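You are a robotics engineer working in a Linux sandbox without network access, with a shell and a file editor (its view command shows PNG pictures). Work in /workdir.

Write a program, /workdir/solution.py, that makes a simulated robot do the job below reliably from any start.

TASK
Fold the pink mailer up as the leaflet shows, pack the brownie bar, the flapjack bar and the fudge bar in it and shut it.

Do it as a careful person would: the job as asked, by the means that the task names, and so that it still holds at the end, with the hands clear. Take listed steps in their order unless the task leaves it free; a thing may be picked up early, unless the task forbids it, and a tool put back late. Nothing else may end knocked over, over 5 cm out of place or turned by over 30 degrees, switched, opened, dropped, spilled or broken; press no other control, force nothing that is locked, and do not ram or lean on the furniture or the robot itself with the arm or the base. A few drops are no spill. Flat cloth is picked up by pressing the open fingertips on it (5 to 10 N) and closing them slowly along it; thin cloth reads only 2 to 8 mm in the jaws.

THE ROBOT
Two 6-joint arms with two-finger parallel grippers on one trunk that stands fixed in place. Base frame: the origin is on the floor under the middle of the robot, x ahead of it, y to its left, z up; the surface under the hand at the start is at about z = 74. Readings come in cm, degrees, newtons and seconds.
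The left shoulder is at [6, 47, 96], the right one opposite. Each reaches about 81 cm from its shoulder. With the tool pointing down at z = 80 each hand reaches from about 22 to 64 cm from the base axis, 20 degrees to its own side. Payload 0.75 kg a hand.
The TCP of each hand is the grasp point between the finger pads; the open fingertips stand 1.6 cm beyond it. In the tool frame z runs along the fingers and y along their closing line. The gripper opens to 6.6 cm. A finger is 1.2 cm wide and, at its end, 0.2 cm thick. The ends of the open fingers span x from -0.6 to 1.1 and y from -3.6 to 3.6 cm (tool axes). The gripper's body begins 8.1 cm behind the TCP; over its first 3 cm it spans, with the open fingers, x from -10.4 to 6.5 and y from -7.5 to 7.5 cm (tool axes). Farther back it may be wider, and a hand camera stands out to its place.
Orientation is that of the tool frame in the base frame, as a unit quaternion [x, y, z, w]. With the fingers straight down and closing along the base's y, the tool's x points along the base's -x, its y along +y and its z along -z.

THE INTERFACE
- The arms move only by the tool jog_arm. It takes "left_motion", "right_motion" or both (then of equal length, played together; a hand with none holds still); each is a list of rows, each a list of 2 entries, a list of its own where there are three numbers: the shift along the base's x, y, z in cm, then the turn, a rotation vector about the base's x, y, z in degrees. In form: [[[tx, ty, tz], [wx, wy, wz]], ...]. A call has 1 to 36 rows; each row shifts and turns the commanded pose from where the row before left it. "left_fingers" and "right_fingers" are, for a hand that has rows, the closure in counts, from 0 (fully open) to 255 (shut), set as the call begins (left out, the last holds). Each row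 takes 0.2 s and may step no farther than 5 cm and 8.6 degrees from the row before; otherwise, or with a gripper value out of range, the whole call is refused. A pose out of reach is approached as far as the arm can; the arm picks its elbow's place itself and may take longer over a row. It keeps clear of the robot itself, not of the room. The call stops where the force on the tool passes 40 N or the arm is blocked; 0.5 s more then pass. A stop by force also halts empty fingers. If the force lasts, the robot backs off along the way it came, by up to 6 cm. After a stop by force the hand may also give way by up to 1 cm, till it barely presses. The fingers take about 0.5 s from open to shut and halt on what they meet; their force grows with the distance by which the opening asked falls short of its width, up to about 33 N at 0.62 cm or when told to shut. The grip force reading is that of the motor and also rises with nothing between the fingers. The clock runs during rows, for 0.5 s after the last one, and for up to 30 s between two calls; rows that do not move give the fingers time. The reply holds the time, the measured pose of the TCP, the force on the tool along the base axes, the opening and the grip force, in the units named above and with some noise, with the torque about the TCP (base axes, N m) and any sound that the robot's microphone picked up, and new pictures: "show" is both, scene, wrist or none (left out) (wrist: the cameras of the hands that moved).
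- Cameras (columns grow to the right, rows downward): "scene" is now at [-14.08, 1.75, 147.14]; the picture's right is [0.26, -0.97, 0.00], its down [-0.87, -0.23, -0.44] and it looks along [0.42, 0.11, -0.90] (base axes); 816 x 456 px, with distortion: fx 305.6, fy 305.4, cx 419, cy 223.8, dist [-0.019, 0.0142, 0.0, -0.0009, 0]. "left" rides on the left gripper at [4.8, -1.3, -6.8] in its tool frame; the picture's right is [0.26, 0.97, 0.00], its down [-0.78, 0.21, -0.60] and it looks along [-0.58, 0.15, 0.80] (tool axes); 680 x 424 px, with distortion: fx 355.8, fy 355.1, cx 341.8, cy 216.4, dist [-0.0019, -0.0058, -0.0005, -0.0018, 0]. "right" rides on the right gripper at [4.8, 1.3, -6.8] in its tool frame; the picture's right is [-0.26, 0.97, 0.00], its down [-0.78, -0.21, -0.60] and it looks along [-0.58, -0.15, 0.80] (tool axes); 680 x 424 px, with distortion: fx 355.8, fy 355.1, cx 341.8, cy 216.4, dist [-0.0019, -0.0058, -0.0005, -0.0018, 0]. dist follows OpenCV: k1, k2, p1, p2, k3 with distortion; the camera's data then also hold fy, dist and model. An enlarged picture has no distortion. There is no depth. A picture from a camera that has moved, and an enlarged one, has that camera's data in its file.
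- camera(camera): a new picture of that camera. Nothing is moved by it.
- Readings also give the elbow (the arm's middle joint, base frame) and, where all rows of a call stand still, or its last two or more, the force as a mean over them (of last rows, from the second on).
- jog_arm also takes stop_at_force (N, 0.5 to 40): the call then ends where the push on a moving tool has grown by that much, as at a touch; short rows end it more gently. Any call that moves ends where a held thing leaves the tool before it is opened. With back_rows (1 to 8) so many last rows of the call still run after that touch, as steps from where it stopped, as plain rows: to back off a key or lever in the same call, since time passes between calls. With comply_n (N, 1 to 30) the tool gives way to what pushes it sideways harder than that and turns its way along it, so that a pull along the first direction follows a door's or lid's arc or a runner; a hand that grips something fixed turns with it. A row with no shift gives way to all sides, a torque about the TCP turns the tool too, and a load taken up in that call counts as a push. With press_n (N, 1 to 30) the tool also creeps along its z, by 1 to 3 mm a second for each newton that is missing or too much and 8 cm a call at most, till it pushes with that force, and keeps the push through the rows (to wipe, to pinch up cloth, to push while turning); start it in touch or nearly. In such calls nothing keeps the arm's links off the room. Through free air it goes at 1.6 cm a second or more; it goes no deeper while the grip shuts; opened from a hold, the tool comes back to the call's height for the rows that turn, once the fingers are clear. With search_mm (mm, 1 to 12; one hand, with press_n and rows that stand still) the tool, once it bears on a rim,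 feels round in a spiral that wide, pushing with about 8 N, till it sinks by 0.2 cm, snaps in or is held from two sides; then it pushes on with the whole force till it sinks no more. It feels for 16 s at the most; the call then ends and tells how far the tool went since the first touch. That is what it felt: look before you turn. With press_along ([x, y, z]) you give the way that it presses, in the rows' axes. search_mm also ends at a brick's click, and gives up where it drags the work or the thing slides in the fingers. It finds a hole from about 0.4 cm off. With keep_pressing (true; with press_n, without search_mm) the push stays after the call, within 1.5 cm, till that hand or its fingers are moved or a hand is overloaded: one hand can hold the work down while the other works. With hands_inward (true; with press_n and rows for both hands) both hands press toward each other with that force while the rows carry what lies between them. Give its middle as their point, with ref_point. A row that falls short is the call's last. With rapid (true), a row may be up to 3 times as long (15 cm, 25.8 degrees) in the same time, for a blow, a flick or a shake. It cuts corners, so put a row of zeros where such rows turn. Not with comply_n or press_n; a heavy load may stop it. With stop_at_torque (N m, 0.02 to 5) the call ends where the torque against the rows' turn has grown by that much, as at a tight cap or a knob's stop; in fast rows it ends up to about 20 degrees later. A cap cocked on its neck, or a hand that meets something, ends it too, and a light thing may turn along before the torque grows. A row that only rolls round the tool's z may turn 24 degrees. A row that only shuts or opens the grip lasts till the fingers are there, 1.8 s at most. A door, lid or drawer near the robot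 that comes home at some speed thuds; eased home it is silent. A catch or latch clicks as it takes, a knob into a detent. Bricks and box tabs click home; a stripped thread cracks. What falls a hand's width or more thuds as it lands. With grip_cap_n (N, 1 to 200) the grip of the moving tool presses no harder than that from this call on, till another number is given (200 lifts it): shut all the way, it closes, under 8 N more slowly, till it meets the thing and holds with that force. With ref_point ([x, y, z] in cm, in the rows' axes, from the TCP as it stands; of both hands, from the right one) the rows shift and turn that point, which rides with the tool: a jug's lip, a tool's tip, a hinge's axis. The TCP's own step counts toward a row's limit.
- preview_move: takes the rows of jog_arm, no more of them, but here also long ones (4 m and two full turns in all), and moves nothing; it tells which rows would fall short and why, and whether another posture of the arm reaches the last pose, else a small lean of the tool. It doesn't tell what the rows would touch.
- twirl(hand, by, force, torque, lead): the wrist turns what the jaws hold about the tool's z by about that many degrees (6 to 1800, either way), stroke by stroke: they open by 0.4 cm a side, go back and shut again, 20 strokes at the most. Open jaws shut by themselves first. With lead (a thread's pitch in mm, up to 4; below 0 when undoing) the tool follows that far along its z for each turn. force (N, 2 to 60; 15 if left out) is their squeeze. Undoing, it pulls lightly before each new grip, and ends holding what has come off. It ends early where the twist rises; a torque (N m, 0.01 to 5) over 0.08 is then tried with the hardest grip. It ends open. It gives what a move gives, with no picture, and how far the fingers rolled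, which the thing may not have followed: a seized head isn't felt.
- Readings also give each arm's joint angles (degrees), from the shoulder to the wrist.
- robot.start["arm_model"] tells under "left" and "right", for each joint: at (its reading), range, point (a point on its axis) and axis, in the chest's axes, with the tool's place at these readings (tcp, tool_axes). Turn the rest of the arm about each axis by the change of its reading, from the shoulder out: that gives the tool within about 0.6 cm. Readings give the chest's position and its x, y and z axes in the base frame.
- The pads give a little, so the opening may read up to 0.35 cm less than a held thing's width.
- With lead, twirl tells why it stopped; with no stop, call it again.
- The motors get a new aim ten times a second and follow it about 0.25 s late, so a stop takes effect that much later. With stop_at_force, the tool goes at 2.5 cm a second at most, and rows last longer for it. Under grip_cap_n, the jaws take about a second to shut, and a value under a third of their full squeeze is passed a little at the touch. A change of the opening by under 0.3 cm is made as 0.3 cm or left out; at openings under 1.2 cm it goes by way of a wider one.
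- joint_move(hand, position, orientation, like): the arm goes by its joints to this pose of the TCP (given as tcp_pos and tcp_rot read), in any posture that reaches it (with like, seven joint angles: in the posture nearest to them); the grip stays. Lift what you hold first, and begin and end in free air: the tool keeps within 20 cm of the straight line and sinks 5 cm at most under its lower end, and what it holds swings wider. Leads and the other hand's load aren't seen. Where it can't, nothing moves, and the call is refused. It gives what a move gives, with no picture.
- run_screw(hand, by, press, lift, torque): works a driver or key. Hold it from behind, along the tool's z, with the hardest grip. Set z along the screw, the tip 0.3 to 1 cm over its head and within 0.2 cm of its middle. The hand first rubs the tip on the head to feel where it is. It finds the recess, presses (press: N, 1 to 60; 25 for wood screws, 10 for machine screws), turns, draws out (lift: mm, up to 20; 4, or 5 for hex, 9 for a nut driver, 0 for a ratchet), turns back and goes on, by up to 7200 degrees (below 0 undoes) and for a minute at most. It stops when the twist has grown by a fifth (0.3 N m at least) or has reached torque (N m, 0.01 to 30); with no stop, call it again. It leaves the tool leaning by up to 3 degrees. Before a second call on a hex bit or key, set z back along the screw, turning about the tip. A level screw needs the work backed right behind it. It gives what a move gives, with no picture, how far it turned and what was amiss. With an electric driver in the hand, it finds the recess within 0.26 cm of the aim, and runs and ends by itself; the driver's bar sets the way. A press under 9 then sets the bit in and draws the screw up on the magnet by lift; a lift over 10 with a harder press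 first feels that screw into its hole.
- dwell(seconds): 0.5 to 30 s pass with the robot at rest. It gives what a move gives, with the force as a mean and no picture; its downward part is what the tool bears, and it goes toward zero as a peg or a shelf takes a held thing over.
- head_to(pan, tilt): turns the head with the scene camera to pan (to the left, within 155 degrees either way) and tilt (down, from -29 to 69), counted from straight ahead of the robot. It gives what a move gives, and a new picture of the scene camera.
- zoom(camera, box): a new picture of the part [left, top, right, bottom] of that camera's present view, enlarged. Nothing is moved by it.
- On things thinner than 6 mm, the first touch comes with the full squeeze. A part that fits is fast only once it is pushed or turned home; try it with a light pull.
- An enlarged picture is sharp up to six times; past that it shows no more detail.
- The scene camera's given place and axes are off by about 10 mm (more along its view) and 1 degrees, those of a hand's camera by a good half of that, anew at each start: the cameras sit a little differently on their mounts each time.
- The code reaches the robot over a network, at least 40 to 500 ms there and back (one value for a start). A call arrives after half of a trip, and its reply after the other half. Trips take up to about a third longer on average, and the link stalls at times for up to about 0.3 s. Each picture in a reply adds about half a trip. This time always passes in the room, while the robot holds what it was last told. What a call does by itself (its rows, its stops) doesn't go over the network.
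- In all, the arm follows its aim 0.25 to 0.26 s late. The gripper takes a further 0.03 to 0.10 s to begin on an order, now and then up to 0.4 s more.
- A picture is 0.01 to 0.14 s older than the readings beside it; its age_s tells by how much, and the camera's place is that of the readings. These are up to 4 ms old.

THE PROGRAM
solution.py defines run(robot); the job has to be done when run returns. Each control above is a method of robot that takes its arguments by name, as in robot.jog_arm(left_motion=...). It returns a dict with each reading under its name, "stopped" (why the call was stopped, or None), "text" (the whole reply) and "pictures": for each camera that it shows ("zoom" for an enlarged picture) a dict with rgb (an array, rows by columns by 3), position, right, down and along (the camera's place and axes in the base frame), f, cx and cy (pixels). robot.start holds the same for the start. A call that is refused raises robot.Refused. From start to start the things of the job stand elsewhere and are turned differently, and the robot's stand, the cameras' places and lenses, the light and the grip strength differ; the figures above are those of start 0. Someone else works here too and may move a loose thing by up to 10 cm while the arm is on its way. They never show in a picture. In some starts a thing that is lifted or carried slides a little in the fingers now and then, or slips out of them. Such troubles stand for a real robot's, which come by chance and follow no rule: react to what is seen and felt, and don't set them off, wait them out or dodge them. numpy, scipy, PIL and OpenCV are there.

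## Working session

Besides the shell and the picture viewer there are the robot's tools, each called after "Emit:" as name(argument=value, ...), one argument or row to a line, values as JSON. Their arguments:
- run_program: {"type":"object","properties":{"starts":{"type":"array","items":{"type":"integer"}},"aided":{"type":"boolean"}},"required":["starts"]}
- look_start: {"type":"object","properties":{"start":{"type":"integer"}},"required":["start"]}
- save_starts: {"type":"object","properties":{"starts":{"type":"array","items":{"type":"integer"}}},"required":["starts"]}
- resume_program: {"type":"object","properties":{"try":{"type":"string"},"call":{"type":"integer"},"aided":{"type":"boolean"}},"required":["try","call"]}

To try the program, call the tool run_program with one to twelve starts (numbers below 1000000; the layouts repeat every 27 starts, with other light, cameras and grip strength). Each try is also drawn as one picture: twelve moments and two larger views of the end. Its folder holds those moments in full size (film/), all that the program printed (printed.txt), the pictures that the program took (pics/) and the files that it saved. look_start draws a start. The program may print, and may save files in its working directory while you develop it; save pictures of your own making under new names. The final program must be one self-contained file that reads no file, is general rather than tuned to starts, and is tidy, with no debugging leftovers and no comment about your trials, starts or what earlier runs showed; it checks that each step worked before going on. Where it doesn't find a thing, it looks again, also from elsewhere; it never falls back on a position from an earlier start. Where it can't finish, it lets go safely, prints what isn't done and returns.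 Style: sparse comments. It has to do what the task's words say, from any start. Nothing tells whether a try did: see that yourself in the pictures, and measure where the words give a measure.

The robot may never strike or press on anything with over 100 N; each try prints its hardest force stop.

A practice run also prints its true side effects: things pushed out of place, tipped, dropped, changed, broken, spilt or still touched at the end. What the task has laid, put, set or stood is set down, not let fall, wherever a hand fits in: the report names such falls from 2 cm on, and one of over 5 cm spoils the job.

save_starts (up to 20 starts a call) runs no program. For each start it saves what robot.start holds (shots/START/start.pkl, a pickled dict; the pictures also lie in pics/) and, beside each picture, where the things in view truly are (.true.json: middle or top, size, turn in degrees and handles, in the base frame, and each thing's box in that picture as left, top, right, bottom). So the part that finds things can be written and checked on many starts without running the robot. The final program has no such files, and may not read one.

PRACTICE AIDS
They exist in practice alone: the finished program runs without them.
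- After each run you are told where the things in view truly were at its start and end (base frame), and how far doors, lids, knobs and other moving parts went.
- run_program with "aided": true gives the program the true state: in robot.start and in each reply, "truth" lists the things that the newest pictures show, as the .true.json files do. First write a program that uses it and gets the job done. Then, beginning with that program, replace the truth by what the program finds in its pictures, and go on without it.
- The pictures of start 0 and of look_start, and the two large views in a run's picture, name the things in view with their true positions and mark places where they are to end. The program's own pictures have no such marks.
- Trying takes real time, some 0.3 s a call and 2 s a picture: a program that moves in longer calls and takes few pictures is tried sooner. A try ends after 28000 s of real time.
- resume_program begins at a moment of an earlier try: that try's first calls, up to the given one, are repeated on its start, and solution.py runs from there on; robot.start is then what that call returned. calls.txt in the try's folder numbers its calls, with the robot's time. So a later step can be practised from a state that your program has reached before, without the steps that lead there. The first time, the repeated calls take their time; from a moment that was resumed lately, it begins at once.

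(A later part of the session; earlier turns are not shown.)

```bash
cd /workdir; grep -E "##|survey|look|=== " runs/067_start46/log.txt | grep -n "" | sed 's/  */ /g; s/\[ /[/g; s/, 74.1\]/]/' | awk '/checkpoint b/,/checkpoint gl/' | grep -E "survey|lw=|===" | awk '{l=$0; sub(/^[0-9]+: ?/,"",l)} /survey|===/{print substr(l,1,120); next} {match($0,/lw=[-0-9.]+/); w=substr($0,RSTART,RLENGTH); if(w!=p) print substr(l,1,120); p=w}' | head -50; for d in runs/066_* runs/067_*; do echo -n "$(basename $d | cut -c5-) $(awk '/checkpoint 4/,/checkpoint gl/' $d/log.txt | grep -o 'lw=[-0-9.]*' | tail -1); "; done
```

```text
=== checkpoint b at call 126
## [[26.6, 2.9] 5 t0] lw=11
## [[26.9, 2.8] 6 t0] lw=18
## [[41.1, 0.4] -1 t0] rbe=-10 lw=20
survey [41.38 0.58 -0.91] off [0.28 0.18 0.09] (211, 1) B:88 lbe:-7 rbe:-12 lw:21
=== checkpoint c at call 163
survey [41.8 0.45 -1.52] off [0.2 0.15 -0.52] (232, 1) B:86 F:94 lbe:-7 lfe:-24 rbe:-11 rfe:-24
=== done raising the front and back walls sim 466 real 617 cpu 15
=== checkpoint 3 at call 191
## [[41.4, 0.4] 0 t0] Lid=-1.2 rfe=-24 rbe=-9.9 rt=0.3 lw=14
survey [41.69 0.61 -0.48] off [0.29 0.21 -0.48] (237, 8) B:87 F:94 lbe:90 lfe:-25 rbe:-11 rfe:-24
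survey [41.89 0.76 -0.92] off [0.29 0.16 0.08] (225, 15) B:86 F:92 lbe:90 lfe:92 rbe:-11 rfe:-25
survey [41.78 0.85 -1.38] off [0.28 0.15 -0.38] (228, 22) B:90 F:91 lbe:91 lfe:92 rbe:102 rfe:-24
survey [42.05 0.66 -1.22] off [0.25 0.16 -0.22] (229, 19) B:88 F:91 lbe:92 lfe:93 rbe:102 rfe:92
=== done turning the ears in sim 594 real 267 cpu 8
=== checkpoint 4 at call 250
## [[42.0, 0.4] -1 t0] Lid=0.4 rfe=92 rbe=100 lt=35 li=11 rt=0.3 lw=20
survey [42.32 0.56 -1.44] off [0.32 0.16 -0.44] (239, 9) lo:43 lt:39 li:14 B:84 F:90 rbe:102 rfe:92
=== checkpoint gl at call 274
start1 lw=-1.9; start11 lw=-2.2; start20 lw=1.7; start21 lw=-1.9; start23 lw=-2.3; start25 lw=-1.8; start26 lw=-1.8; start3 lw=13; start4 lw=-2.2; start7 lw=1.9; start28 lw=-1.9; start29 lw=8.5; start31 lw=-2.1; start33 lw=1.9; start36 lw=-2.3; start37 lw=-1.9; start41 lw=-2.3; start42 lw=2.3; start44 lw=-2.2; start45 lw=4.3; start46 lw=20; start49 lw=7.8; 
```

```bash
cd /workdir; ls runs/067_start46/sw_* | xargs -n1 basename | tr '\n' ' '; dev/py dev/sw.py runs/067_start46/sw_283.pkl runs/067_start46/sw_299.pkl
```

```text
sw_063.pkl sw_074.pkl sw_084.pkl sw_163.pkl sw_191.pkl sw_205.pkl sw_218.pkl sw_237.pkl sw_250.pkl sw_274.pkl sw_283.pkl sw_299.pkl sw_309.pkl sw_311.pkl sw_320.pkl sw_329.pkl sw_331.pkl sw_340.pkl sw_342.pkl sw_369.pkl sw_379.pkl sw_405.pkl sw_431.pkl 
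```

```bash
cd /workdir; awk '/checkpoint b/,/checkpoint c/' runs/067_start46/log.txt | grep -v " zoom$"| sed 's/  */ /g; s/\[ /[/g; s/jog_ | //; s/, 74.1\]/]/' | cut -c1-150 | head -48
```

```text
=== checkpoint b at call 126
#129 t256 l [18.64 11.11 6.23] e[0.04 -0.24 0.3 ] F[2. -3. 4.] w6.59/0
 ## [[26.5, 3.1] 6 t0] 
 look [-0.08 0.44 -0.93] (33, 0) {'left wing': -4.4} [26.75 3.69 4.62]
#130 t258 l [18.45 10.93 1.9 ] e[-0.15 -0.41 0.18] F[-3. 2. 4.] w6.59/0
 ## [[26.5, 3.1] 6 t0] 
 look [-0.05 0.26 -0.52] (33, 0) {} [26.7 3.95 4.1 ]
#131 t260 l [18.52 11.14 0.81] e[-0.08 -0.21 0.09] F[-2. 1. 3.] w6.59/0
#132 t262 l [18.6 11.12 0.08] e[0. -0.23 0.15] F[-4. 2. 21.] w6.58/0
#133 t268 l [18.59 11.13 0.08] e[-0.01 -0.22 0.15] F[-4. 0. 21.] w6.41/5
#134 t272 l [18.6 10.8 1.61] e[0. -0.08 0.11] F[-9. 12. 15.] w5.68/3
#135 t275 l [18.54 11.3 5.63] e[-0.06 -0.05 -0.3 ] F[4. -4. 1.] w6.58/0
 ## [[26.6, 2.9] 5 t0] lw=11
 look [0.24 -0.43 0.36] (31, 0) {'left wing': 7.0} [26.94 3.52 4.47]
#136 t276 l [18.47 11.41 1.44] e[-0.13 0.11 -0.26] F[-9. 8. 3.] w6.58/0
 ## [[26.6, 2.9] 5 t0] lw=11
 look [0. 0.27 -0.43] (32, 0) {} [26.94 3.78 4.03]
#137 t278 l [18.84 11.08 1.18] e[0.24 -0.22 0.47] F[2. -1. 4.] w6.58/0
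#138 t280 l [18.79 11.23 0.13] e[0.19 -0.06 0.22] F[-4. 2. 21.] w6.53/0
#139 t283 l [18.78 11.25 0.12] e[0.18 -0.04 0.21] F[-4. 2. 20.] w5.92/6
#140 t286 l [18.75 10.81 1.61] e[0.15 0.19 0.22] F[-9. 11. 15.] w5.63/2
#141 t289 l [18.69 11.34 5.67] e[0.09 0.04 -0.24] F[5. -6. 1.] w6.60/0
 ## [[26.9, 2.8] 6 t0] lw=18
 look [0.25 -0.79 1.6 ] (30, 0) {'left wing': 21.1} [27.19 2.99 5.63]
#147 t303 l [18.34 14.71 5.35] e[-0.26 0.14 0.08] F[-7. 3. 4.] w6.60/0 | r [0.8 -2.93 2.47] e[0. 0.07 -0.03] F[-4. -6. 5.] w0.00/24
 ## [[26.9, 2.8] 6 t0] lw=18
 look [0.07 0.11 -0.29] (53, 1) {'left wing': 18.0} [27.25 3.1 5.34]
#148 t306 r [0.85 -2.99 0.08] e[0.05 0.01 -0.02] F[-3. -5. 17.] w0.00/24
#149 t310 l [14.63 7.97 4.44] e[0.47 0.25 -0.32] F[9. -4. -9.] w6.60/0 (r F21)
#150 t312 l [9.97 7.94 5.57] e[0.75 0.27 0.01] F[-3. 4. 4.] w6.60/0 (r F20)
#151 t314 l [8.62 8.5 4.91] e[0.03 0.14 0.12] F[-3. 1. 3.] w4.44/1 (r F20)
#152 t315 l [8.53 8.76 4.36] e[-0.24 -0.1 0.06] F[-5. 2. 5.] w2.27/1 (r F19)
#153 t316 l [8.7 9.44 4.06] e[-0.16 0.04 -0.09] F[7. -5. -7.] w0.96/1 (r F20)
#154 t317 l [8.53 9.74 3.92] e[-0.45 -0.46 -0.12] F[7. -7. -6.] w0.08/33 (r F18)
#155 t320 r [2.67 -7.37 13.03] e[-0.12 -0.17 -0.3 ] F[-0. 0. -7.] w0.00/25
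#157 t330 l [17.58 5.2 2.93] e[0.08 -0.5 0.57] F[6. -5. -1.] w0.12/33
#158 t360 dwel
#159 t366 l [5.71 9.54 4.92] e[-0.26 -0.2 0.15] F[-6. 2. 7.] w0.08/34
#160 t367 l [5.36 9.74 4.01] e[-0.61 0. -0.76] F[-10. 4. 5.] w2.98/0
#161 t369 l [3.26 17.5 9.79] e[0.04 -0.12 -0.5 ] F[11. -2. -5.] w2.98/0
 ## [[41.1, 0.4] -1 t0] rbe=-10 lw=20
 survey [41.38 0.58 -0.91] off [0.28 0.18 0.09] (211, 1) B:88 lbe:-7 rbe:-12 lw:21
=== checkpoint c at call 163
```

View /tmp/m.png

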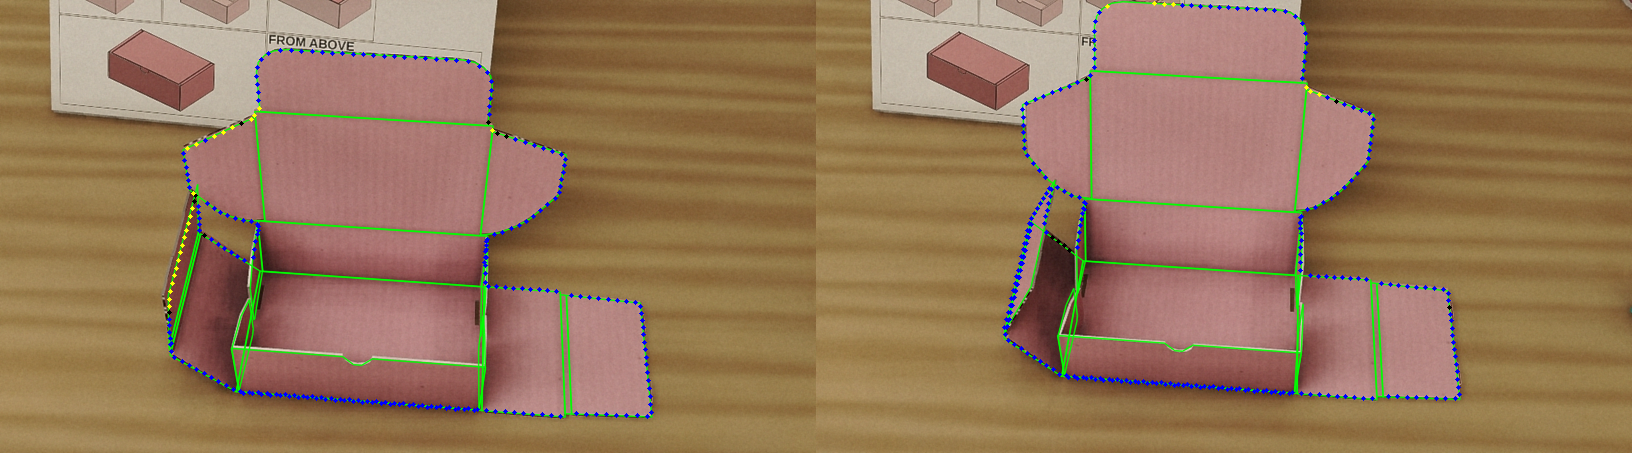

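```bash
cd /workdir; wc -l dev/p*.py; cat dev/p1_geom.py dev/p2_vision.py
```

```text
  253 dev/p1_geom.py
  322 dev/p2_vision.py
  230 dev/p3_motion.py
  148 dev/p4_survey.py
  165 dev/p5_fold.py
  185 dev/p6_walls.py
  126 dev/p7_bars.py
   99 dev/p8_lid.py
  210 dev/p9_job.py
 1738 total
"""Folds the pink mailer as its leaflet shows, packs the three bars and shuts it.

Lengths are in cm and angles in degrees. The mailer's own frame has its origin under the middle
of its floor, X toward the lid, Y to the left and Z up.
"""
import contextlib
import itertools

import cv2
import numpy as np
from scipy.ndimage import map_coordinates, uniform_filter1d
from scipy.optimize import least_squares, minimize
from scipy.spatial.transform import Rotation

SIDE = {'left': 1, 'right': -1}
TABLE = 74.0
CARD = 0.15
OPEN = 6.6
TIP = np.array([0.25, 0.0, 1.6])
DOWN = np.diag([-1.0, 1.0, -1.0])
BARS = {'brownie': (10.0, 4.5, 1.8), 'fudge': (8.5, 3.5, 1.7), 'flapjack': (10.5, 4.0, 1.7)}


class Trouble(Exception):
    """A step that could not be brought to its end."""


# ---------------------------------------------------------------- geometry

def vec(*v):
    return np.array(v, float)


def unit(v):
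    return np.asarray(v, float) / np.linalg.norm(v)


def sind(a):
    return np.sin(np.radians(a))


def cosd(a):
    return np.cos(np.radians(a))


def rx(a):
    c, s = cosd(a), sind(a)
    return np.array([[1, 0, 0], [0, c, -s], [0, s, c]])


def ry(a):
    c, s = cosd(a), sind(a)
    return np.array([[c, 0, s], [0, 1, 0], [-s, 0, c]])


def rz(a):
    c, s = cosd(a), sind(a)
    return np.array([[c, -s, 0], [s, c, 0], [0, 0, 1]])


def turn(w):
    return cv2.Rodrigues(np.radians(np.asarray(w, float)))[0]


def turn_of(R):
    return Rotation.from_matrix(R).as_rotvec(degrees=True)


def wrap(a, period=360):
    return (a + period / 2) % period - period / 2


def tool_axes(z, y):
    """The tool's axes with the fingers along z and closing as nearly as may be along y."""
    z = unit(z)
    y = unit(np.asarray(y, float) - z * np.dot(y, z))
    return np.c_[np.cross(y, z), y, z]


# ---------------------------------------------------------------- the arms' kinematics

UPPER, UPPER_BEND, FORE, HAND = 30.585, 11.23, 30.0, 19.97
FLANGE = ry(-90) @ DOWN
JOINT_RANGE = np.array([[-175, 175], [-104, 70], [2, 178], [-175, 175], [-105, 126], [-175, 175]], float)


def forward(hand, q):
    """TCP position and axes, and a point on each joint's axis with that axis."""
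    s = SIDE[hand]
    shoulder = vec(6, 47 * s, 96)
    R = rz(-s * q[0])
    axes = [vec(0, 0, -s), R[:, 1], R[:, 1]]
    elbow = shoulder + UPPER * (R @ ry(q[1] + UPPER_BEND))[:, 2]
    R = R @ ry(q[1] + q[2] - 90)
    wrist = elbow + FORE * R[:, 0]
    axes.append(-s * R[:, 0])
    R = R @ rx(-s * q[3]) @ ry(q[4])
    axes += [R[:, 1], -s * R[:, 0]]
    points = np.array([shoulder, shoulder, elbow, elbow, wrist, wrist])
    return wrist + HAND * R[:, 0], R @ rx(-s * q[5]) @ FLANGE, points, np.array(axes)


def inverse(hand, p, R, near):
    """Joint angles for a TCP pose, in the posture nearest to the angles given."""
    s = SIDE[hand]
    w = p - HAND * R[:, 2] - vec(6, 47 * s, 96)
    d = np.linalg.norm(w)
    rise = np.degrees(np.arcsin(w[2] / d))
    a = np.degrees(np.arccos(np.clip((UPPER ** 2 + d * d - FORE ** 2) / (2 * UPPER * d), -1, 1)))
    b = np.degrees(np.arccos(np.clip((FORE ** 2 + d * d - UPPER ** 2) / (2 * FORE * d), -1, 1)))
    q0, q1 = -s * np.degrees(np.arctan2(w[1], w[0])), 90 - rise - a - UPPER_BEND
    q2 = b - rise + 90 - q1
    M = (rz(-s * q0) @ ry(q1 + q2 - 90)).T @ R @ FLANGE.T
    pitch = np.degrees(np.arccos(np.clip(M[0, 0], -1, 1)))
    roll1 = -s * np.degrees(np.arctan2(M[1, 0], -M[2, 0]))
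    roll2 = -s * np.degrees(np.arctan2(M[0, 1], M[0, 2]))
    wrists = [vec(near[3] + wrap(roll1 + k - near[3]), p, near[5] + wrap(roll2 + k - near[5]))
              for k, p in ((0, pitch), (180, -pitch))]
    return np.r_[q0, q1, q2, min(wrists, key=lambda c: np.abs(c - near[3:]).sum())]


def weight_torque(hand, q):
    """Roughly what the arm's own weight puts on each joint, in N m."""
    p, R, points, axes = forward(hand, q)
    parts = ((1, 0.8, (points[0] + points[2]) / 2), (2, 0.85, 0.35 * points[2] + 0.65 * points[4]), (5, 0.6, p - 10 * R[:, 2]))
    return sum((np.arange(6) <= last) * (np.cross(at - points, vec(0, 0, -0.0981 * mass)) * axes).sum(1)
               for last, mass, at in parts)


# ---------------------------------------------------------------- the mailer

def mirrored(half):
    return half + [(x, -y) for x, y in reversed(half)]


def make_panels():
    """name: (parent, a point on the crease, the crease's axis, outline in the flat blank)."""
    panels = {
        'floor': (None, None, None, mirrored([(-6.1, 9.58), (6.1, 9.58)])),
        'front': ('floor', (-6.1, 0), (0, 1), mirrored([(-11.4, 0.3), (-12.4, 1.1), (-12.4, 9.35), (-6.1, 9.35)])),
        'back': ('floor', (6.1, 0), (0, -1), mirrored([(6.1, 9.35), (12.49, 9.35)])),
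        'lid': ('back', (12.49, 0), (0, -1), mirrored([(12.49, 8.75), (24.42, 8.75)])),
        'tuck': ('lid', (24.42, 0), (0, -1),
                 mirrored([(24.42, 8.36), (28.2, 8.36), (29.1, 8.17), (29.75, 7.7), (30.2, 7.0), (30.37, 6.1)])),
    }
    ear = [(6.25, 9.35), (6.25, 14.6), (6.6, 14.95), (10.65, 14.95), (12.0, 12.45), (12.27, 9.35)]
    for hand, s in SIDE.items():
        for name, parent, y, outline in (
                ('outer', 'floor', 9.58, [(-6.12, 9.58), (-6.12, 15.97), (6.12, 15.97), (6.12, 9.58)]),
                ('top', hand + ' outer', 15.97, [(-5.82, 15.97), (-5.8, 16.47), (5.8, 16.47), (5.82, 15.97)]),
                ('inner', hand + ' top', 16.47, [(-5.8, 16.47), (-5.52, 22.6), (5.52, 22.6), (5.8, 16.47)]),
                ('back ear', 'back', 9.35, ear),
                ('front ear', 'front', 9.35, [(-x, y) for x, y in reversed(ear)]),
                ('wing', 'lid', 8.75, [(12.56, 8.75), (12.96, 10.18), (13.84, 11.43), (14.85, 12.46),
                                       (17.72, 14.35), (22.0, 14.35), (23.87, 8.75)])):
            panels[f'{hand} {name}'] = (parent, (0, s * y), (s, 0), [(x, s * y) for x, y in outline[::s]])
    return panels


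PANELS = make_panels()


def rim_samples(outline, spacing=0.7):
    """Points along a panel's outline and the outward direction at each."""
    corners = np.c_[outline, np.zeros(len(outline))]
    points, outward = [], []
    for a, b in zip(corners, np.roll(corners, -1, 0)):
        n = int(np.linalg.norm(b - a) / spacing)
        points += [a + (b - a) * (k + 0.5) / n for k in range(n)]
        outward += [np.cross(vec(0, 0, 1), unit(b - a))] * n
    return np.array(points), np.array(outward)


def bounds(outline):
    """The lines that bound a panel, as rows of an outward normal and a distance."""
    corners = cv2.convexHull(np.float32(outline))[:, 0].astype(float)
    sides = np.roll(corners, -1, 0) - corners
    normals = sides[:, ::-1] * vec(1, -1) / np.linalg.norm(sides, axis=1, keepdims=True)
    return np.c_[normals, (normals * corners).sum(1)]


def within(name, points):
    return (points[:, :2] @ BOUNDS[name][:, :2].T < BOUNDS[name][:, 2]).all(1)


def cut_rim(name):
    """The part of a panel's rim that is no crease."""
    points, outward = RIMS[name]
    cut = ~np.any([within(other, points + 0.05 * outward) for other in PANELS if other != name], axis=0)
    return points[cut], np.cross(outward[cut], vec(0, 0, 1))


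RIMS = {name: rim_samples(panel[3]) for name, panel in PANELS.items()}
BOUNDS = {name: bounds(panel[3]) for name, panel in PANELS.items()}
CUTS = {name: cut_rim(name) for name in PANELS}


class Mailer:
    """Where the mailer lies and how far each crease is folded."""

    def __init__(self, x, y, yaw, folds=None):
        self.x, self.y, self.yaw = x, y, yaw
        self.folds = dict.fromkeys(list(PANELS)[1:], 0.0) | (folds or {})

    def changed(self, shift=(0, 0, 0), folds=None):
        return Mailer(self.x + shift[0], self.y + shift[1], self.yaw + shift[2], self.folds | (folds or {}))

    def way_to(self, other):
        return vec(other.x - self.x, other.y - self.y, wrap(other.yaw - self.yaw))

    @property
    def axes(self):
        return rz(self.yaw)

    def to_base(self, p):
        return vec(self.x, self.y, TABLE) + np.asarray(p, float) @ self.axes.T

    def from_base(self, p):
        return (np.asarray(p, float) - vec(self.x, self.y, TABLE)) @ self.axes

    def frames(self):
        """For each panel the turn and shift that take it from the flat blank to the base frame."""
        frames = {'floor': (self.axes, vec(self.x, self.y, TABLE + CARD / 2))}
        for name, (parent, pivot, axis, _) in PANELS.items():
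            if parent:
                R, t = frames[parent]
                fold, pivot = turn(vec(*axis, 0) * self.folds[name]), vec(*pivot, 0)
                frames[name] = (R @ fold, t + R @ (pivot - fold @ pivot))
        return frames

    def outlines(self):
        return {name: np.array(PANELS[name][3]) @ R[:, :2].T + t for name, (R, t) in self.frames().items()}

    def rim(self, eye):
        """The rims of the faces that are turned toward the eye, with their outward directions."""
        points, outward = [], []
        for name, (R, t) in self.frames().items():
            p = RIMS[name][0] @ R.T + t
            points.append(p + R[:, 2] * CARD / 2 * np.sign(R[:, 2] @ (eye - p[0])))
            outward.append(RIMS[name][1] @ R.T)
        return np.concatenate(points), np.concatenate(outward)

    def cuts(self, eye):
        """Points on the cut edges that the eye can see, and the edges' directions."""
        frames = self.frames()
        points = np.concatenate([CUTS[name][0] @ R.T + t for name, (R, t) in frames.items()])
        along = np.concatenate([CUTS[name][1] @ R.T for name, (R, t) in frames.items()])
        seen = np.ones(len(points), bool)
        for name, (R, t) in frames.items():
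            e, p = (eye - t) @ R, (points - t) @ R
            behind = np.flatnonzero(p[:, 2] * np.sign(e[2]) < -0.1)
            seen[behind] &= ~within(name, e + (p[behind] - e) * e[2] / (e[2] - p[behind, 2:]))
        return points[seen], along[seen]


# ---------------------------------------------------------------- pictures

class Lens:
    """A camera's place (its axes are right, down and along) and its projection."""

    def __init__(self, position, axes, focal, centre, dist):
        self.position, self.axes, self.focal, self.centre, self.dist = position, axes, focal, centre, dist

    @staticmethod
    def of(pic):
        axes = Rotation.from_matrix(np.c_[pic['right'], pic['down'], pic['along']]).as_matrix()
        dist = pic.get('dist')
        return Lens(vec(*pic['position']), axes, vec(pic['f'], pic.get('fy') or pic['f']),
                    vec(pic['cx'], pic['cy']), np.zeros(5) if dist is None else vec(*dist))

    def placed(self, position, axes):
        return Lens(position, axes, self.focal, self.centre, self.dist)

    def nudged(self, x):
        return self.placed(self.position + x[:3], turn(x[3:6]) @ self.axes)

    def depth(self, points):
        return (points - self.position) @ self.axes[:, 2]

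    def project(self, points):
        p = (np.atleast_2d(points) - self.position) @ self.axes
        x, y = np.clip(p[:, :2] / np.maximum(p[:, 2:], 0.5), -50, 50).T
        k1, k2, p1, p2, k3 = self.dist
        r2 = np.minimum(x * x + y * y, 3.0)
        gain = 1 + r2 * (k1 + r2 * (k2 + r2 * k3))
        bent = np.c_[x * gain + 2 * p1 * x * y + p2 * (r2 + 2 * x * x), y * gain + p1 * (r2 + 2 * y * y) + 2 * p2 * x * y]
        return bent * self.focal + self.centre

    def on_level(self, pixels, z):
        """Where the rays through these pixels meet the height z."""
        K = np.array([[self.focal[0], 0, self.centre[0]], [0, self.focal[1], self.centre[1]], [0, 0, 1]])
        xy = cv2.undistortPoints(np.asarray(pixels, float).reshape(-1, 1, 2), K, self.dist).reshape(-1, 2)
        rays = np.c_[xy, np.ones(len(xy))] @ self.axes.T
        return self.position + rays * ((z - self.position[2]) / np.minimum(rays[:, 2:], -1e-3))


def ramp(v, low, high):
    return np.clip((v - low) / (high - low), 0, 1)


class Picture:
    """A picture with maps of what looks like pink card, like wood and like the black robot."""

    def __init__(self, pic):
        self.rgb = np.asarray(pic['rgb'])
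        self.lens = Lens.of(pic)
        self.size = vec(*self.rgb.shape[1::-1])
        smooth = cv2.GaussianBlur(self.rgb.astype(np.float32), (0, 0), 0.9)
        log = np.log(smooth + 8)
        self.red, self.blue = log[..., 0] - log[..., 1], log[..., 2] - log[..., 1]
        self.bright, self.white = smooth.max(2), np.maximum(log.min(2), 4)
        magenta = self.red + self.blue
        self.pink = ramp(magenta, 0.0, 0.13) * ramp(self.blue, -0.34, -0.2) * ramp(self.bright, 55, 85)
        self.wood = ramp(-magenta, -0.08, 0.0) * np.maximum(ramp(-self.blue, 0.16, 0.26) * ramp(self.bright, 45, 70), ramp(self.bright, 120, 150))

    def inside(self, pixels, margin=3):
        return ((pixels > margin) & (pixels < self.size - 1 - margin)).all(-1)


def sample(image, pixels):
    return map_coordinates(image, [pixels[..., 1], pixels[..., 0]], order=1, mode='nearest')


def fill(shape, lens, polygons):
    mask = np.zeros(shape, np.uint8)
    for polygon in polygons:
        if lens.depth(polygon).min() > 1:
            cv2.fillPoly(mask, [np.round(lens.project(polygon) * 8).astype(np.int32)], 255, shift=3)
    return mask


def open_rim(picture, lens, mailer):
    """The rim points that should show against the table: their indices, pixels, normals and pixels to the cm."""
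    points, outward = mailer.rim(lens.position)
    along = np.roll(points, -1, 0) - points
    along = np.where(np.abs((outward * np.roll(outward, -1, 0)).sum(1, keepdims=True)) > 0.9999,
                     along, points - np.roll(points, 1, 0))
    pixels = lens.project(points)
    tangent = lens.project(points + 0.05 * along) - pixels
    normal = np.c_[-tangent[:, 1], tangent[:, 0]] / (np.linalg.norm(tangent, axis=1, keepdims=True) + 1e-9)
    normal *= np.sign((normal * (lens.project(points + 0.05 * outward) - pixels)).sum(1, keepdims=True))
    mask = fill(picture.pink.shape, lens, mailer.outlines().values())
    scale = lens.focal[0] / np.maximum(lens.depth(points), 1)
    clear = (0.3 * scale).clip(3, 12)[:, None]
    free = (sample(mask, pixels + normal * clear) == 0) & (sample(mask, pixels + normal * 2 * clear) == 0)
    index = np.flatnonzero(free & picture.inside(pixels) & (lens.depth(points) > 3))
    return index, pixels[index], normal[index], scale[index]


def find_rim(picture, lens, mailer, reach):
    """Finds the mailer's silhouette within reach (cm) of where it is expected.

    Returns the indices of the rim points that were found, their pixels, and normals as long as one over the tolerance.
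    """
    index, pixels, normal, scale = open_rim(picture, lens, mailer)
    if not len(index):
        return index, pixels, normal
    reach = (reach * scale).clip(3, 140)[:, None]
    steps = np.arange(-int(reach.max()) - 10, reach.max() + 10.1, 0.5)
    line = pixels[:, None] + steps[:, None] * normal[:, None]
    pink = uniform_filter1d(sample(picture.pink, line), 5, axis=1)
    wood = uniform_filter1d(sample(picture.wood, line) * picture.inside(line, 1), 7, axis=1)
    score = (np.roll(pink, 4, 1) - np.roll(pink, -4, 1)) * np.roll(pink, 8, 1) * np.maximum(
        np.roll(wood, -8, 1), np.roll(wood, -14, 1))
    score *= (np.abs(steps) <= reach)
    best = (score * (1 - 0.4 * np.abs(steps) / reach)).argmax(1)
    rows = np.arange(len(index))
    window = np.clip(best[:, None] + np.arange(-5, 6), 0, len(steps) - 1)
    weight = score[rows[:, None], window].clip(0) ** 2 + 1e-9
    offset = (weight * steps[window]).sum(1, keepdims=True) / weight.sum(1, keepdims=True)
    good = score[rows, best] > 0.45
    return index[good], (pixels + offset * normal)[good], (normal / np.maximum(reach / 4, 1))[good]


def agreement(picture, lens, mailer, within=0.25):
    """How many rim points show where they are expected, and how many plainly do not."""
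    _, pixels, normal, scale = open_rim(picture, lens, mailer)
    step = normal * np.maximum(within * scale, 3)[:, None]
    seen = picture.inside(pixels + step) & picture.inside(pixels - step)
    (pink_in, wood_in), (pink_out, wood_out) = ((sample(picture.pink, p) > 0.5, sample(picture.wood, p) > 0.5)
                                                for p in (pixels - step, pixels + step))
    return vec((seen & pink_in & wood_out).sum(), (seen & (wood_in & wood_out | pink_in & pink_out)).sum())


def fit_rims(pictures, model, x, prior, reaches):
    """Fits x so that the mailer's silhouette matches in all pictures.

    model(x) gives a (lens, mailer) for each picture and prior(x) further residuals. Returns x
    and the counts of the rim points that agree and that do not.
    """
    for reach in reaches:
        found = [find_rim(picture, lens, mailer, reach) for picture, (lens, mailer) in zip(pictures, model(x))]

        def residuals(x):
            miss = np.concatenate([((lens.project(mailer.rim(lens.position)[0][index]) - pixels) * normal).sum(1)
                                   for (lens, mailer), (index, pixels, normal) in zip(model(x), found)])
            return np.r_[np.sign(miss) * np.sqrt(np.log1p(miss * miss)), prior(x)]

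        x = least_squares(residuals, x, max_nfev=12, xtol=1e-4, ftol=1e-4).x
    return x, sum(agreement(picture, *view) for picture, view in zip(pictures, model(x)))


def place_mailer(picture, mailer, reaches):
    x, counts = fit_rims([picture], lambda x: [(picture.lens, mailer.changed(x))], np.zeros(3), lambda x: x / 3, reaches)
    return mailer.changed(x), counts


def search_mailer(picture, mailer, yaws):
    """Searches the whole table for the place where the mailer, folded as it is, covers most pink and least wood."""
    lens, cell, corner, shape = picture.lens, 0.5, vec(-10, -70), (200, 280)
    grid = np.dstack([*(np.indices(shape) * cell + corner[:, None, None]), np.full(shape, TABLE)])
    pixels = lens.project(grid.reshape(-1, 3)).reshape(*shape, 2)
    evidence = ((sample(picture.pink, pixels) - sample(picture.wood, pixels)) * picture.inside(pixels)).astype(np.float32)
    best = -np.inf, 0, mailer
    for yaw in yaws:
        shadow = np.zeros((181, 181), np.uint8)
        for outline in Mailer(mailer.x, mailer.y, yaw, mailer.folds).outlines().values():
            rays = outline - lens.position
            cast = (lens.position + rays * (TABLE - lens.position[2]) / rays[:, 2:])[:, :2]
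            cv2.fillPoly(shadow, [np.round(((cast - vec(mailer.x, mailer.y)) / cell + 90)[:, ::-1] * 8).astype(np.int32)], 1, shift=3)
        score = cv2.filter2D(evidence, -1, np.float32(shadow), borderType=cv2.BORDER_CONSTANT)
        if score.max() > best[0]:
            place = corner + cell * vec(*np.unravel_index(score.argmax(), shape))
            best = score.max(), score.max() / shadow.sum(), Mailer(*place, yaw, mailer.folds)
    return best[1:]


class Likeness:
    """Tells how well a mailer matches a picture: by the pink that it covers and by the lines along its cut edges."""

    def __init__(self, picture, blur):
        self.picture, self.lens = picture, picture.lens
        self.evidence = picture.pink - picture.wood
        image = cv2.GaussianBlur(np.log(picture.rgb.astype(np.float32) + 20), (0, 0), 0.7)
        gx, gy = (cv2.Sobel(image, -1, *d) / 8 for d in ((1, 0), (0, 1)))
        xx, xy, yy = (cv2.GaussianBlur(g.mean(2), (0, 0), 1.0) for g in (gx * gx, gx * gy, gy * gy))
        contrast = np.hypot(xx - yy, 2 * xy) + 1e-9
        white = cv2.dilate(ramp(cv2.morphologyEx(image[..., 1], cv2.MORPH_TOPHAT, np.ones((7, 7))), 0.06, 0.16), np.ones((3, 3)))
        strength = ramp(np.sqrt(contrast), 0.012, 0.04) * (cv2.erode(picture.bright, np.ones((9, 9))) > 45) * (0.6 + 2 * white) / contrast
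        self.lines = [cv2.GaussianBlur(g * strength, (0, 0), blur) * np.hypot(1, blur / 1.7) for g in (xx - yy, 2 * xy)]

    def cover(self, mailer):
        covered = fill(self.evidence.shape, self.lens, mailer.outlines().values())
        return cv2.mean(self.evidence, covered)[0] * cv2.countNonZero(covered)

    def __call__(self, mailer):
        points, along = mailer.cuts(self.lens.position)
        pixels = self.lens.project(points)
        dx, dy = (self.lens.project(points + 0.7 * along) - pixels).T
        length = np.hypot(dx, dy) + 1e-9
        line = ((dy * dy - dx * dx) * sample(self.lines[0], pixels) - 2 * dx * dy * sample(self.lines[1], pixels)) / length ** 2
        return self.cover(mailer) + 4 * ((line.clip(0) - 0.25) * length * self.picture.inside(pixels)).sum()


SPANS = {'back': (0, 110), 'front': (0, 120), 'ear': (-45, 130), 'outer': (0, 95), 'top': (0, 100), 'inner': (0, 120),
         'lid': (0, 95), 'tuck': (0, 130), 'wing': (-20, 130)}


def match_folds(picture, mailer, names):
    """Searches the mailer's place close by, and all angles of the folds named, for the best likeness."""
    def best(candidates):
        return max(candidates, key=likeness)

    for blur, reach, wide in ((4, 1.6, True), (2, 0.6, True), (0.8, 0.2, False)):
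        likeness = Likeness(picture, blur)
        for way in np.diag([1, 1, 4]):
            mailer = best(mailer.changed(way * d) for d in np.linspace(-reach, reach, 9))
        for name in names:
            low, high = SPANS[name.split()[-1]]
            angles = np.arange(low, high + 1, 1.5 * blur) if wide else np.clip(mailer.folds[name] + np.arange(-4, 4.1, 0.8), low, high)
            mailer = best(mailer.changed(folds={name: angle}) for angle in [mailer.folds[name], *angles])
    return mailer


def fit_bar(picture, name, frame, spread):
    """Fits x so that the edges of a bar's top and of its label match; frame(x) gives the axes and the middle of that top."""
    t = np.linspace(-0.4, 0.4, 12)
    edges = np.array([np.c_[u + 0 * t, t, 0 * t] for u in (-0.5, -0.35, 0.35, 0.5)] + [np.c_[t, v + 0 * t, 0 * t] for v in (-0.5, 0.5)])
    edges, across = edges * BARS[name], np.eye(3)[[0, 0, 0, 0, 1, 1], None]

    def cost(x):
        R, middle = frame(x)
        a, b = (picture.lens.project((edges + d * across).reshape(-1, 3) @ R.T + middle) for d in (-blur, blur))
        steps = np.array([(sample(image, a) - sample(image, b)) * picture.inside(a) * picture.inside(b) for image in images])
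        return 0.02 * np.sum((x / spread) ** 2) - np.tanh(2 * np.linalg.norm(steps.reshape(3, 6, -1).mean(2), axis=0)) @ vec(1, 2, 2, 1, 1.5, 1.5)

    x = np.zeros(len(spread))
    scale = picture.lens.focal[0] / picture.lens.depth(frame(x)[1])
    for blur in np.maximum((0.35, 0.15, 0.07), 1 / scale):
        images = [cv2.GaussianBlur(image, (0, 0), 0.8 * blur * scale) for image in (picture.red, picture.blue, 0.4 * picture.white)]
        x = min((x + blur * spread * d for d in itertools.product((0, -3, -1.5, 1.5, 3), repeat=3)), key=cost)
        x = minimize(cost, x, method='Nelder-Mead', options={'initial_simplex': x + blur * np.r_[[0 * spread], np.diag(spread)], 'xatol': 0.01}).x
    return x


def find_bar(picture, name, near=None, reach=0):
    """Searches for a white label between ends of a bar's colour, on the whole table or within reach of where it should be.

    Returns the bar's x, y and yaw, or None.
    """
    length, width, height = BARS[name]
    wood = min(np.median(np.r_[picture.red[(picture.blue < -0.3) & (picture.bright > 70)], 0.2]), 0.34)
    colours = {'brownie': ramp(picture.red - wood, 0.09, 0.17) * ramp(-picture.blue, 0.18, 0.28),
               'fudge': ramp(-picture.red, 0.15, 0.35), 'flapjack': ramp(-picture.blue, 0.62, 0.8)}
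    cell, corner, shape, yaws = 0.35, vec(10, -66), (190, 378), np.arange(0, 180, 6)
    if near is not None:
        corner, shape, yaws = near[:2] - 40 * cell, (81, 81), near[2] + np.arange(-12, 13, 4)
    grid = np.dstack([*(np.indices(shape) * cell + corner[:, None, None]), np.full(shape, TABLE + height)])
    pixels = picture.lens.project(grid.reshape(-1, 3)).reshape(*shape, 2)
    seen = np.float32(picture.inside(pixels) & (picture.lens.depth(grid) > 2))
    white, ends = (np.float32(sample(image, pixels)) * seen for image in (picture.white, 2 * colours[name] - sum(colours.values())))
    offsets = np.moveaxis(np.indices((41, 41)) - 20, 0, -1) * cell

    def mean(image, zone):
        return cv2.filter2D(image, -1, np.float32(zone)) / np.maximum(cv2.filter2D(seen, -1, np.float32(zone)), 0.4 * zone.sum())

    best = 0.0, None
    for yaw in yaws:
        u, v = np.moveaxis(np.abs(offsets @ rz(yaw)[:2, :2]), -1, 0)
        middle, top = (u < 0.35 * length) & (v < width / 2), (u < length / 2) & (v < width / 2)
        around = (u < length / 2) & (v < width / 2 + 0.8) & ~middle
        colour = mean(ends, top & ~middle)
        if near is not None:
            colour = (1 + colour) / 2 * (np.linalg.norm(grid[..., :2] - near[:2], axis=2) < reach)
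        whole = cv2.filter2D(seen, -1, np.float32(around)) > (0.8 if near is None else 0.5) * around.sum()
        score = ramp(mean(white, middle) - mean(white, around), 0.05, 0.7) * colour * whole
        if score.max() > best[0]:
            best = score.max(), vec(*grid[np.unravel_index(score.argmax(), shape)][:2], yaw)
    find_bar.score = best[0]
    if best[0] < 0.22:
        return None
    bar = best[1]
    return bar + fit_bar(picture, name, lambda x: (rz(bar[2] + x[2]), vec(*(bar + x)[:2], TABLE + height)), vec(1, 1, 12))


def finger_outline():
    """Points on the silhouette of the open fingers as a hand's camera sees it, with tangents."""
    points, tangents = [], []
    for s in (1, -1):
        corners = np.array([(1.47, 1.63, -1.9), (0.75, 0.16, 1.6), (0.75, 0, 1.6), (-0.25, 0, 1.6), (-1.46, 0.32, -1.9)])
        corners[:, 1] = s * (corners[:, 1] + OPEN / 2)
        for a, b, n in zip(corners, corners[1:], (10, 2, 8, 10)):
            points += [a + (b - a) * (k + 0.5) / n for k in range(n)]
            tangents += [s * (b - a)] * n
    return np.array(points), np.array(tangents)


def fit_mount(picture, lens):
    """Corrects a hand camera's place in its tool frame by where the open fingers show."""
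    points, tangents = finger_outline()

    def expected(lens):
        pixels = lens.project(points)
        t = lens.project(points + 0.01 * tangents) - pixels
        return pixels, np.c_[-t[:, 1], t[:, 0]] / np.linalg.norm(t, axis=1, keepdims=True)

    blurred = cv2.GaussianBlur(np.log(picture.bright + 25), (0, 0), 3)
    normal = expected(lens)[1]
    shifts = np.array(list(itertools.product(np.arange(-1.8, 1.9, 0.2), repeat=3)))
    pixels = lens.project((points - shifts[:, None]).reshape(-1, 3)).reshape(len(shifts), -1, 2)
    contrast = (sample(blurred, pixels + 7 * normal) - sample(blurred, pixels - 7 * normal)).mean(1)
    x = np.r_[shifts[contrast.argmax()], 0, 0, 0]
    for reach in (16, 10, 6, 4):
        pixels, normal = expected(lens.nudged(x))
        steps = np.arange(-reach, reach + 0.1, 0.25)
        slope = np.gradient(sample(picture.bright, pixels[:, None] + steps[:, None] * normal[:, None]), axis=1)
        slope = uniform_filter1d(slope, 5, axis=1)
        edge, seen = pixels + steps[slope.argmax(1), None] * normal, slope.max(1) > 1.2

        def residuals(x):
            return np.r_[((lens.nudged(x).project(points) - edge) * normal).sum(1)[seen] / 0.5, x[:3] / 0.5, x[3:] / 0.4]

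        result = least_squares(residuals, x, loss='soft_l1', f_scale=2)
        x = result.x
    return lens.nudged(x), int((np.abs(result.fun[:-6]) < 3).sum())
```

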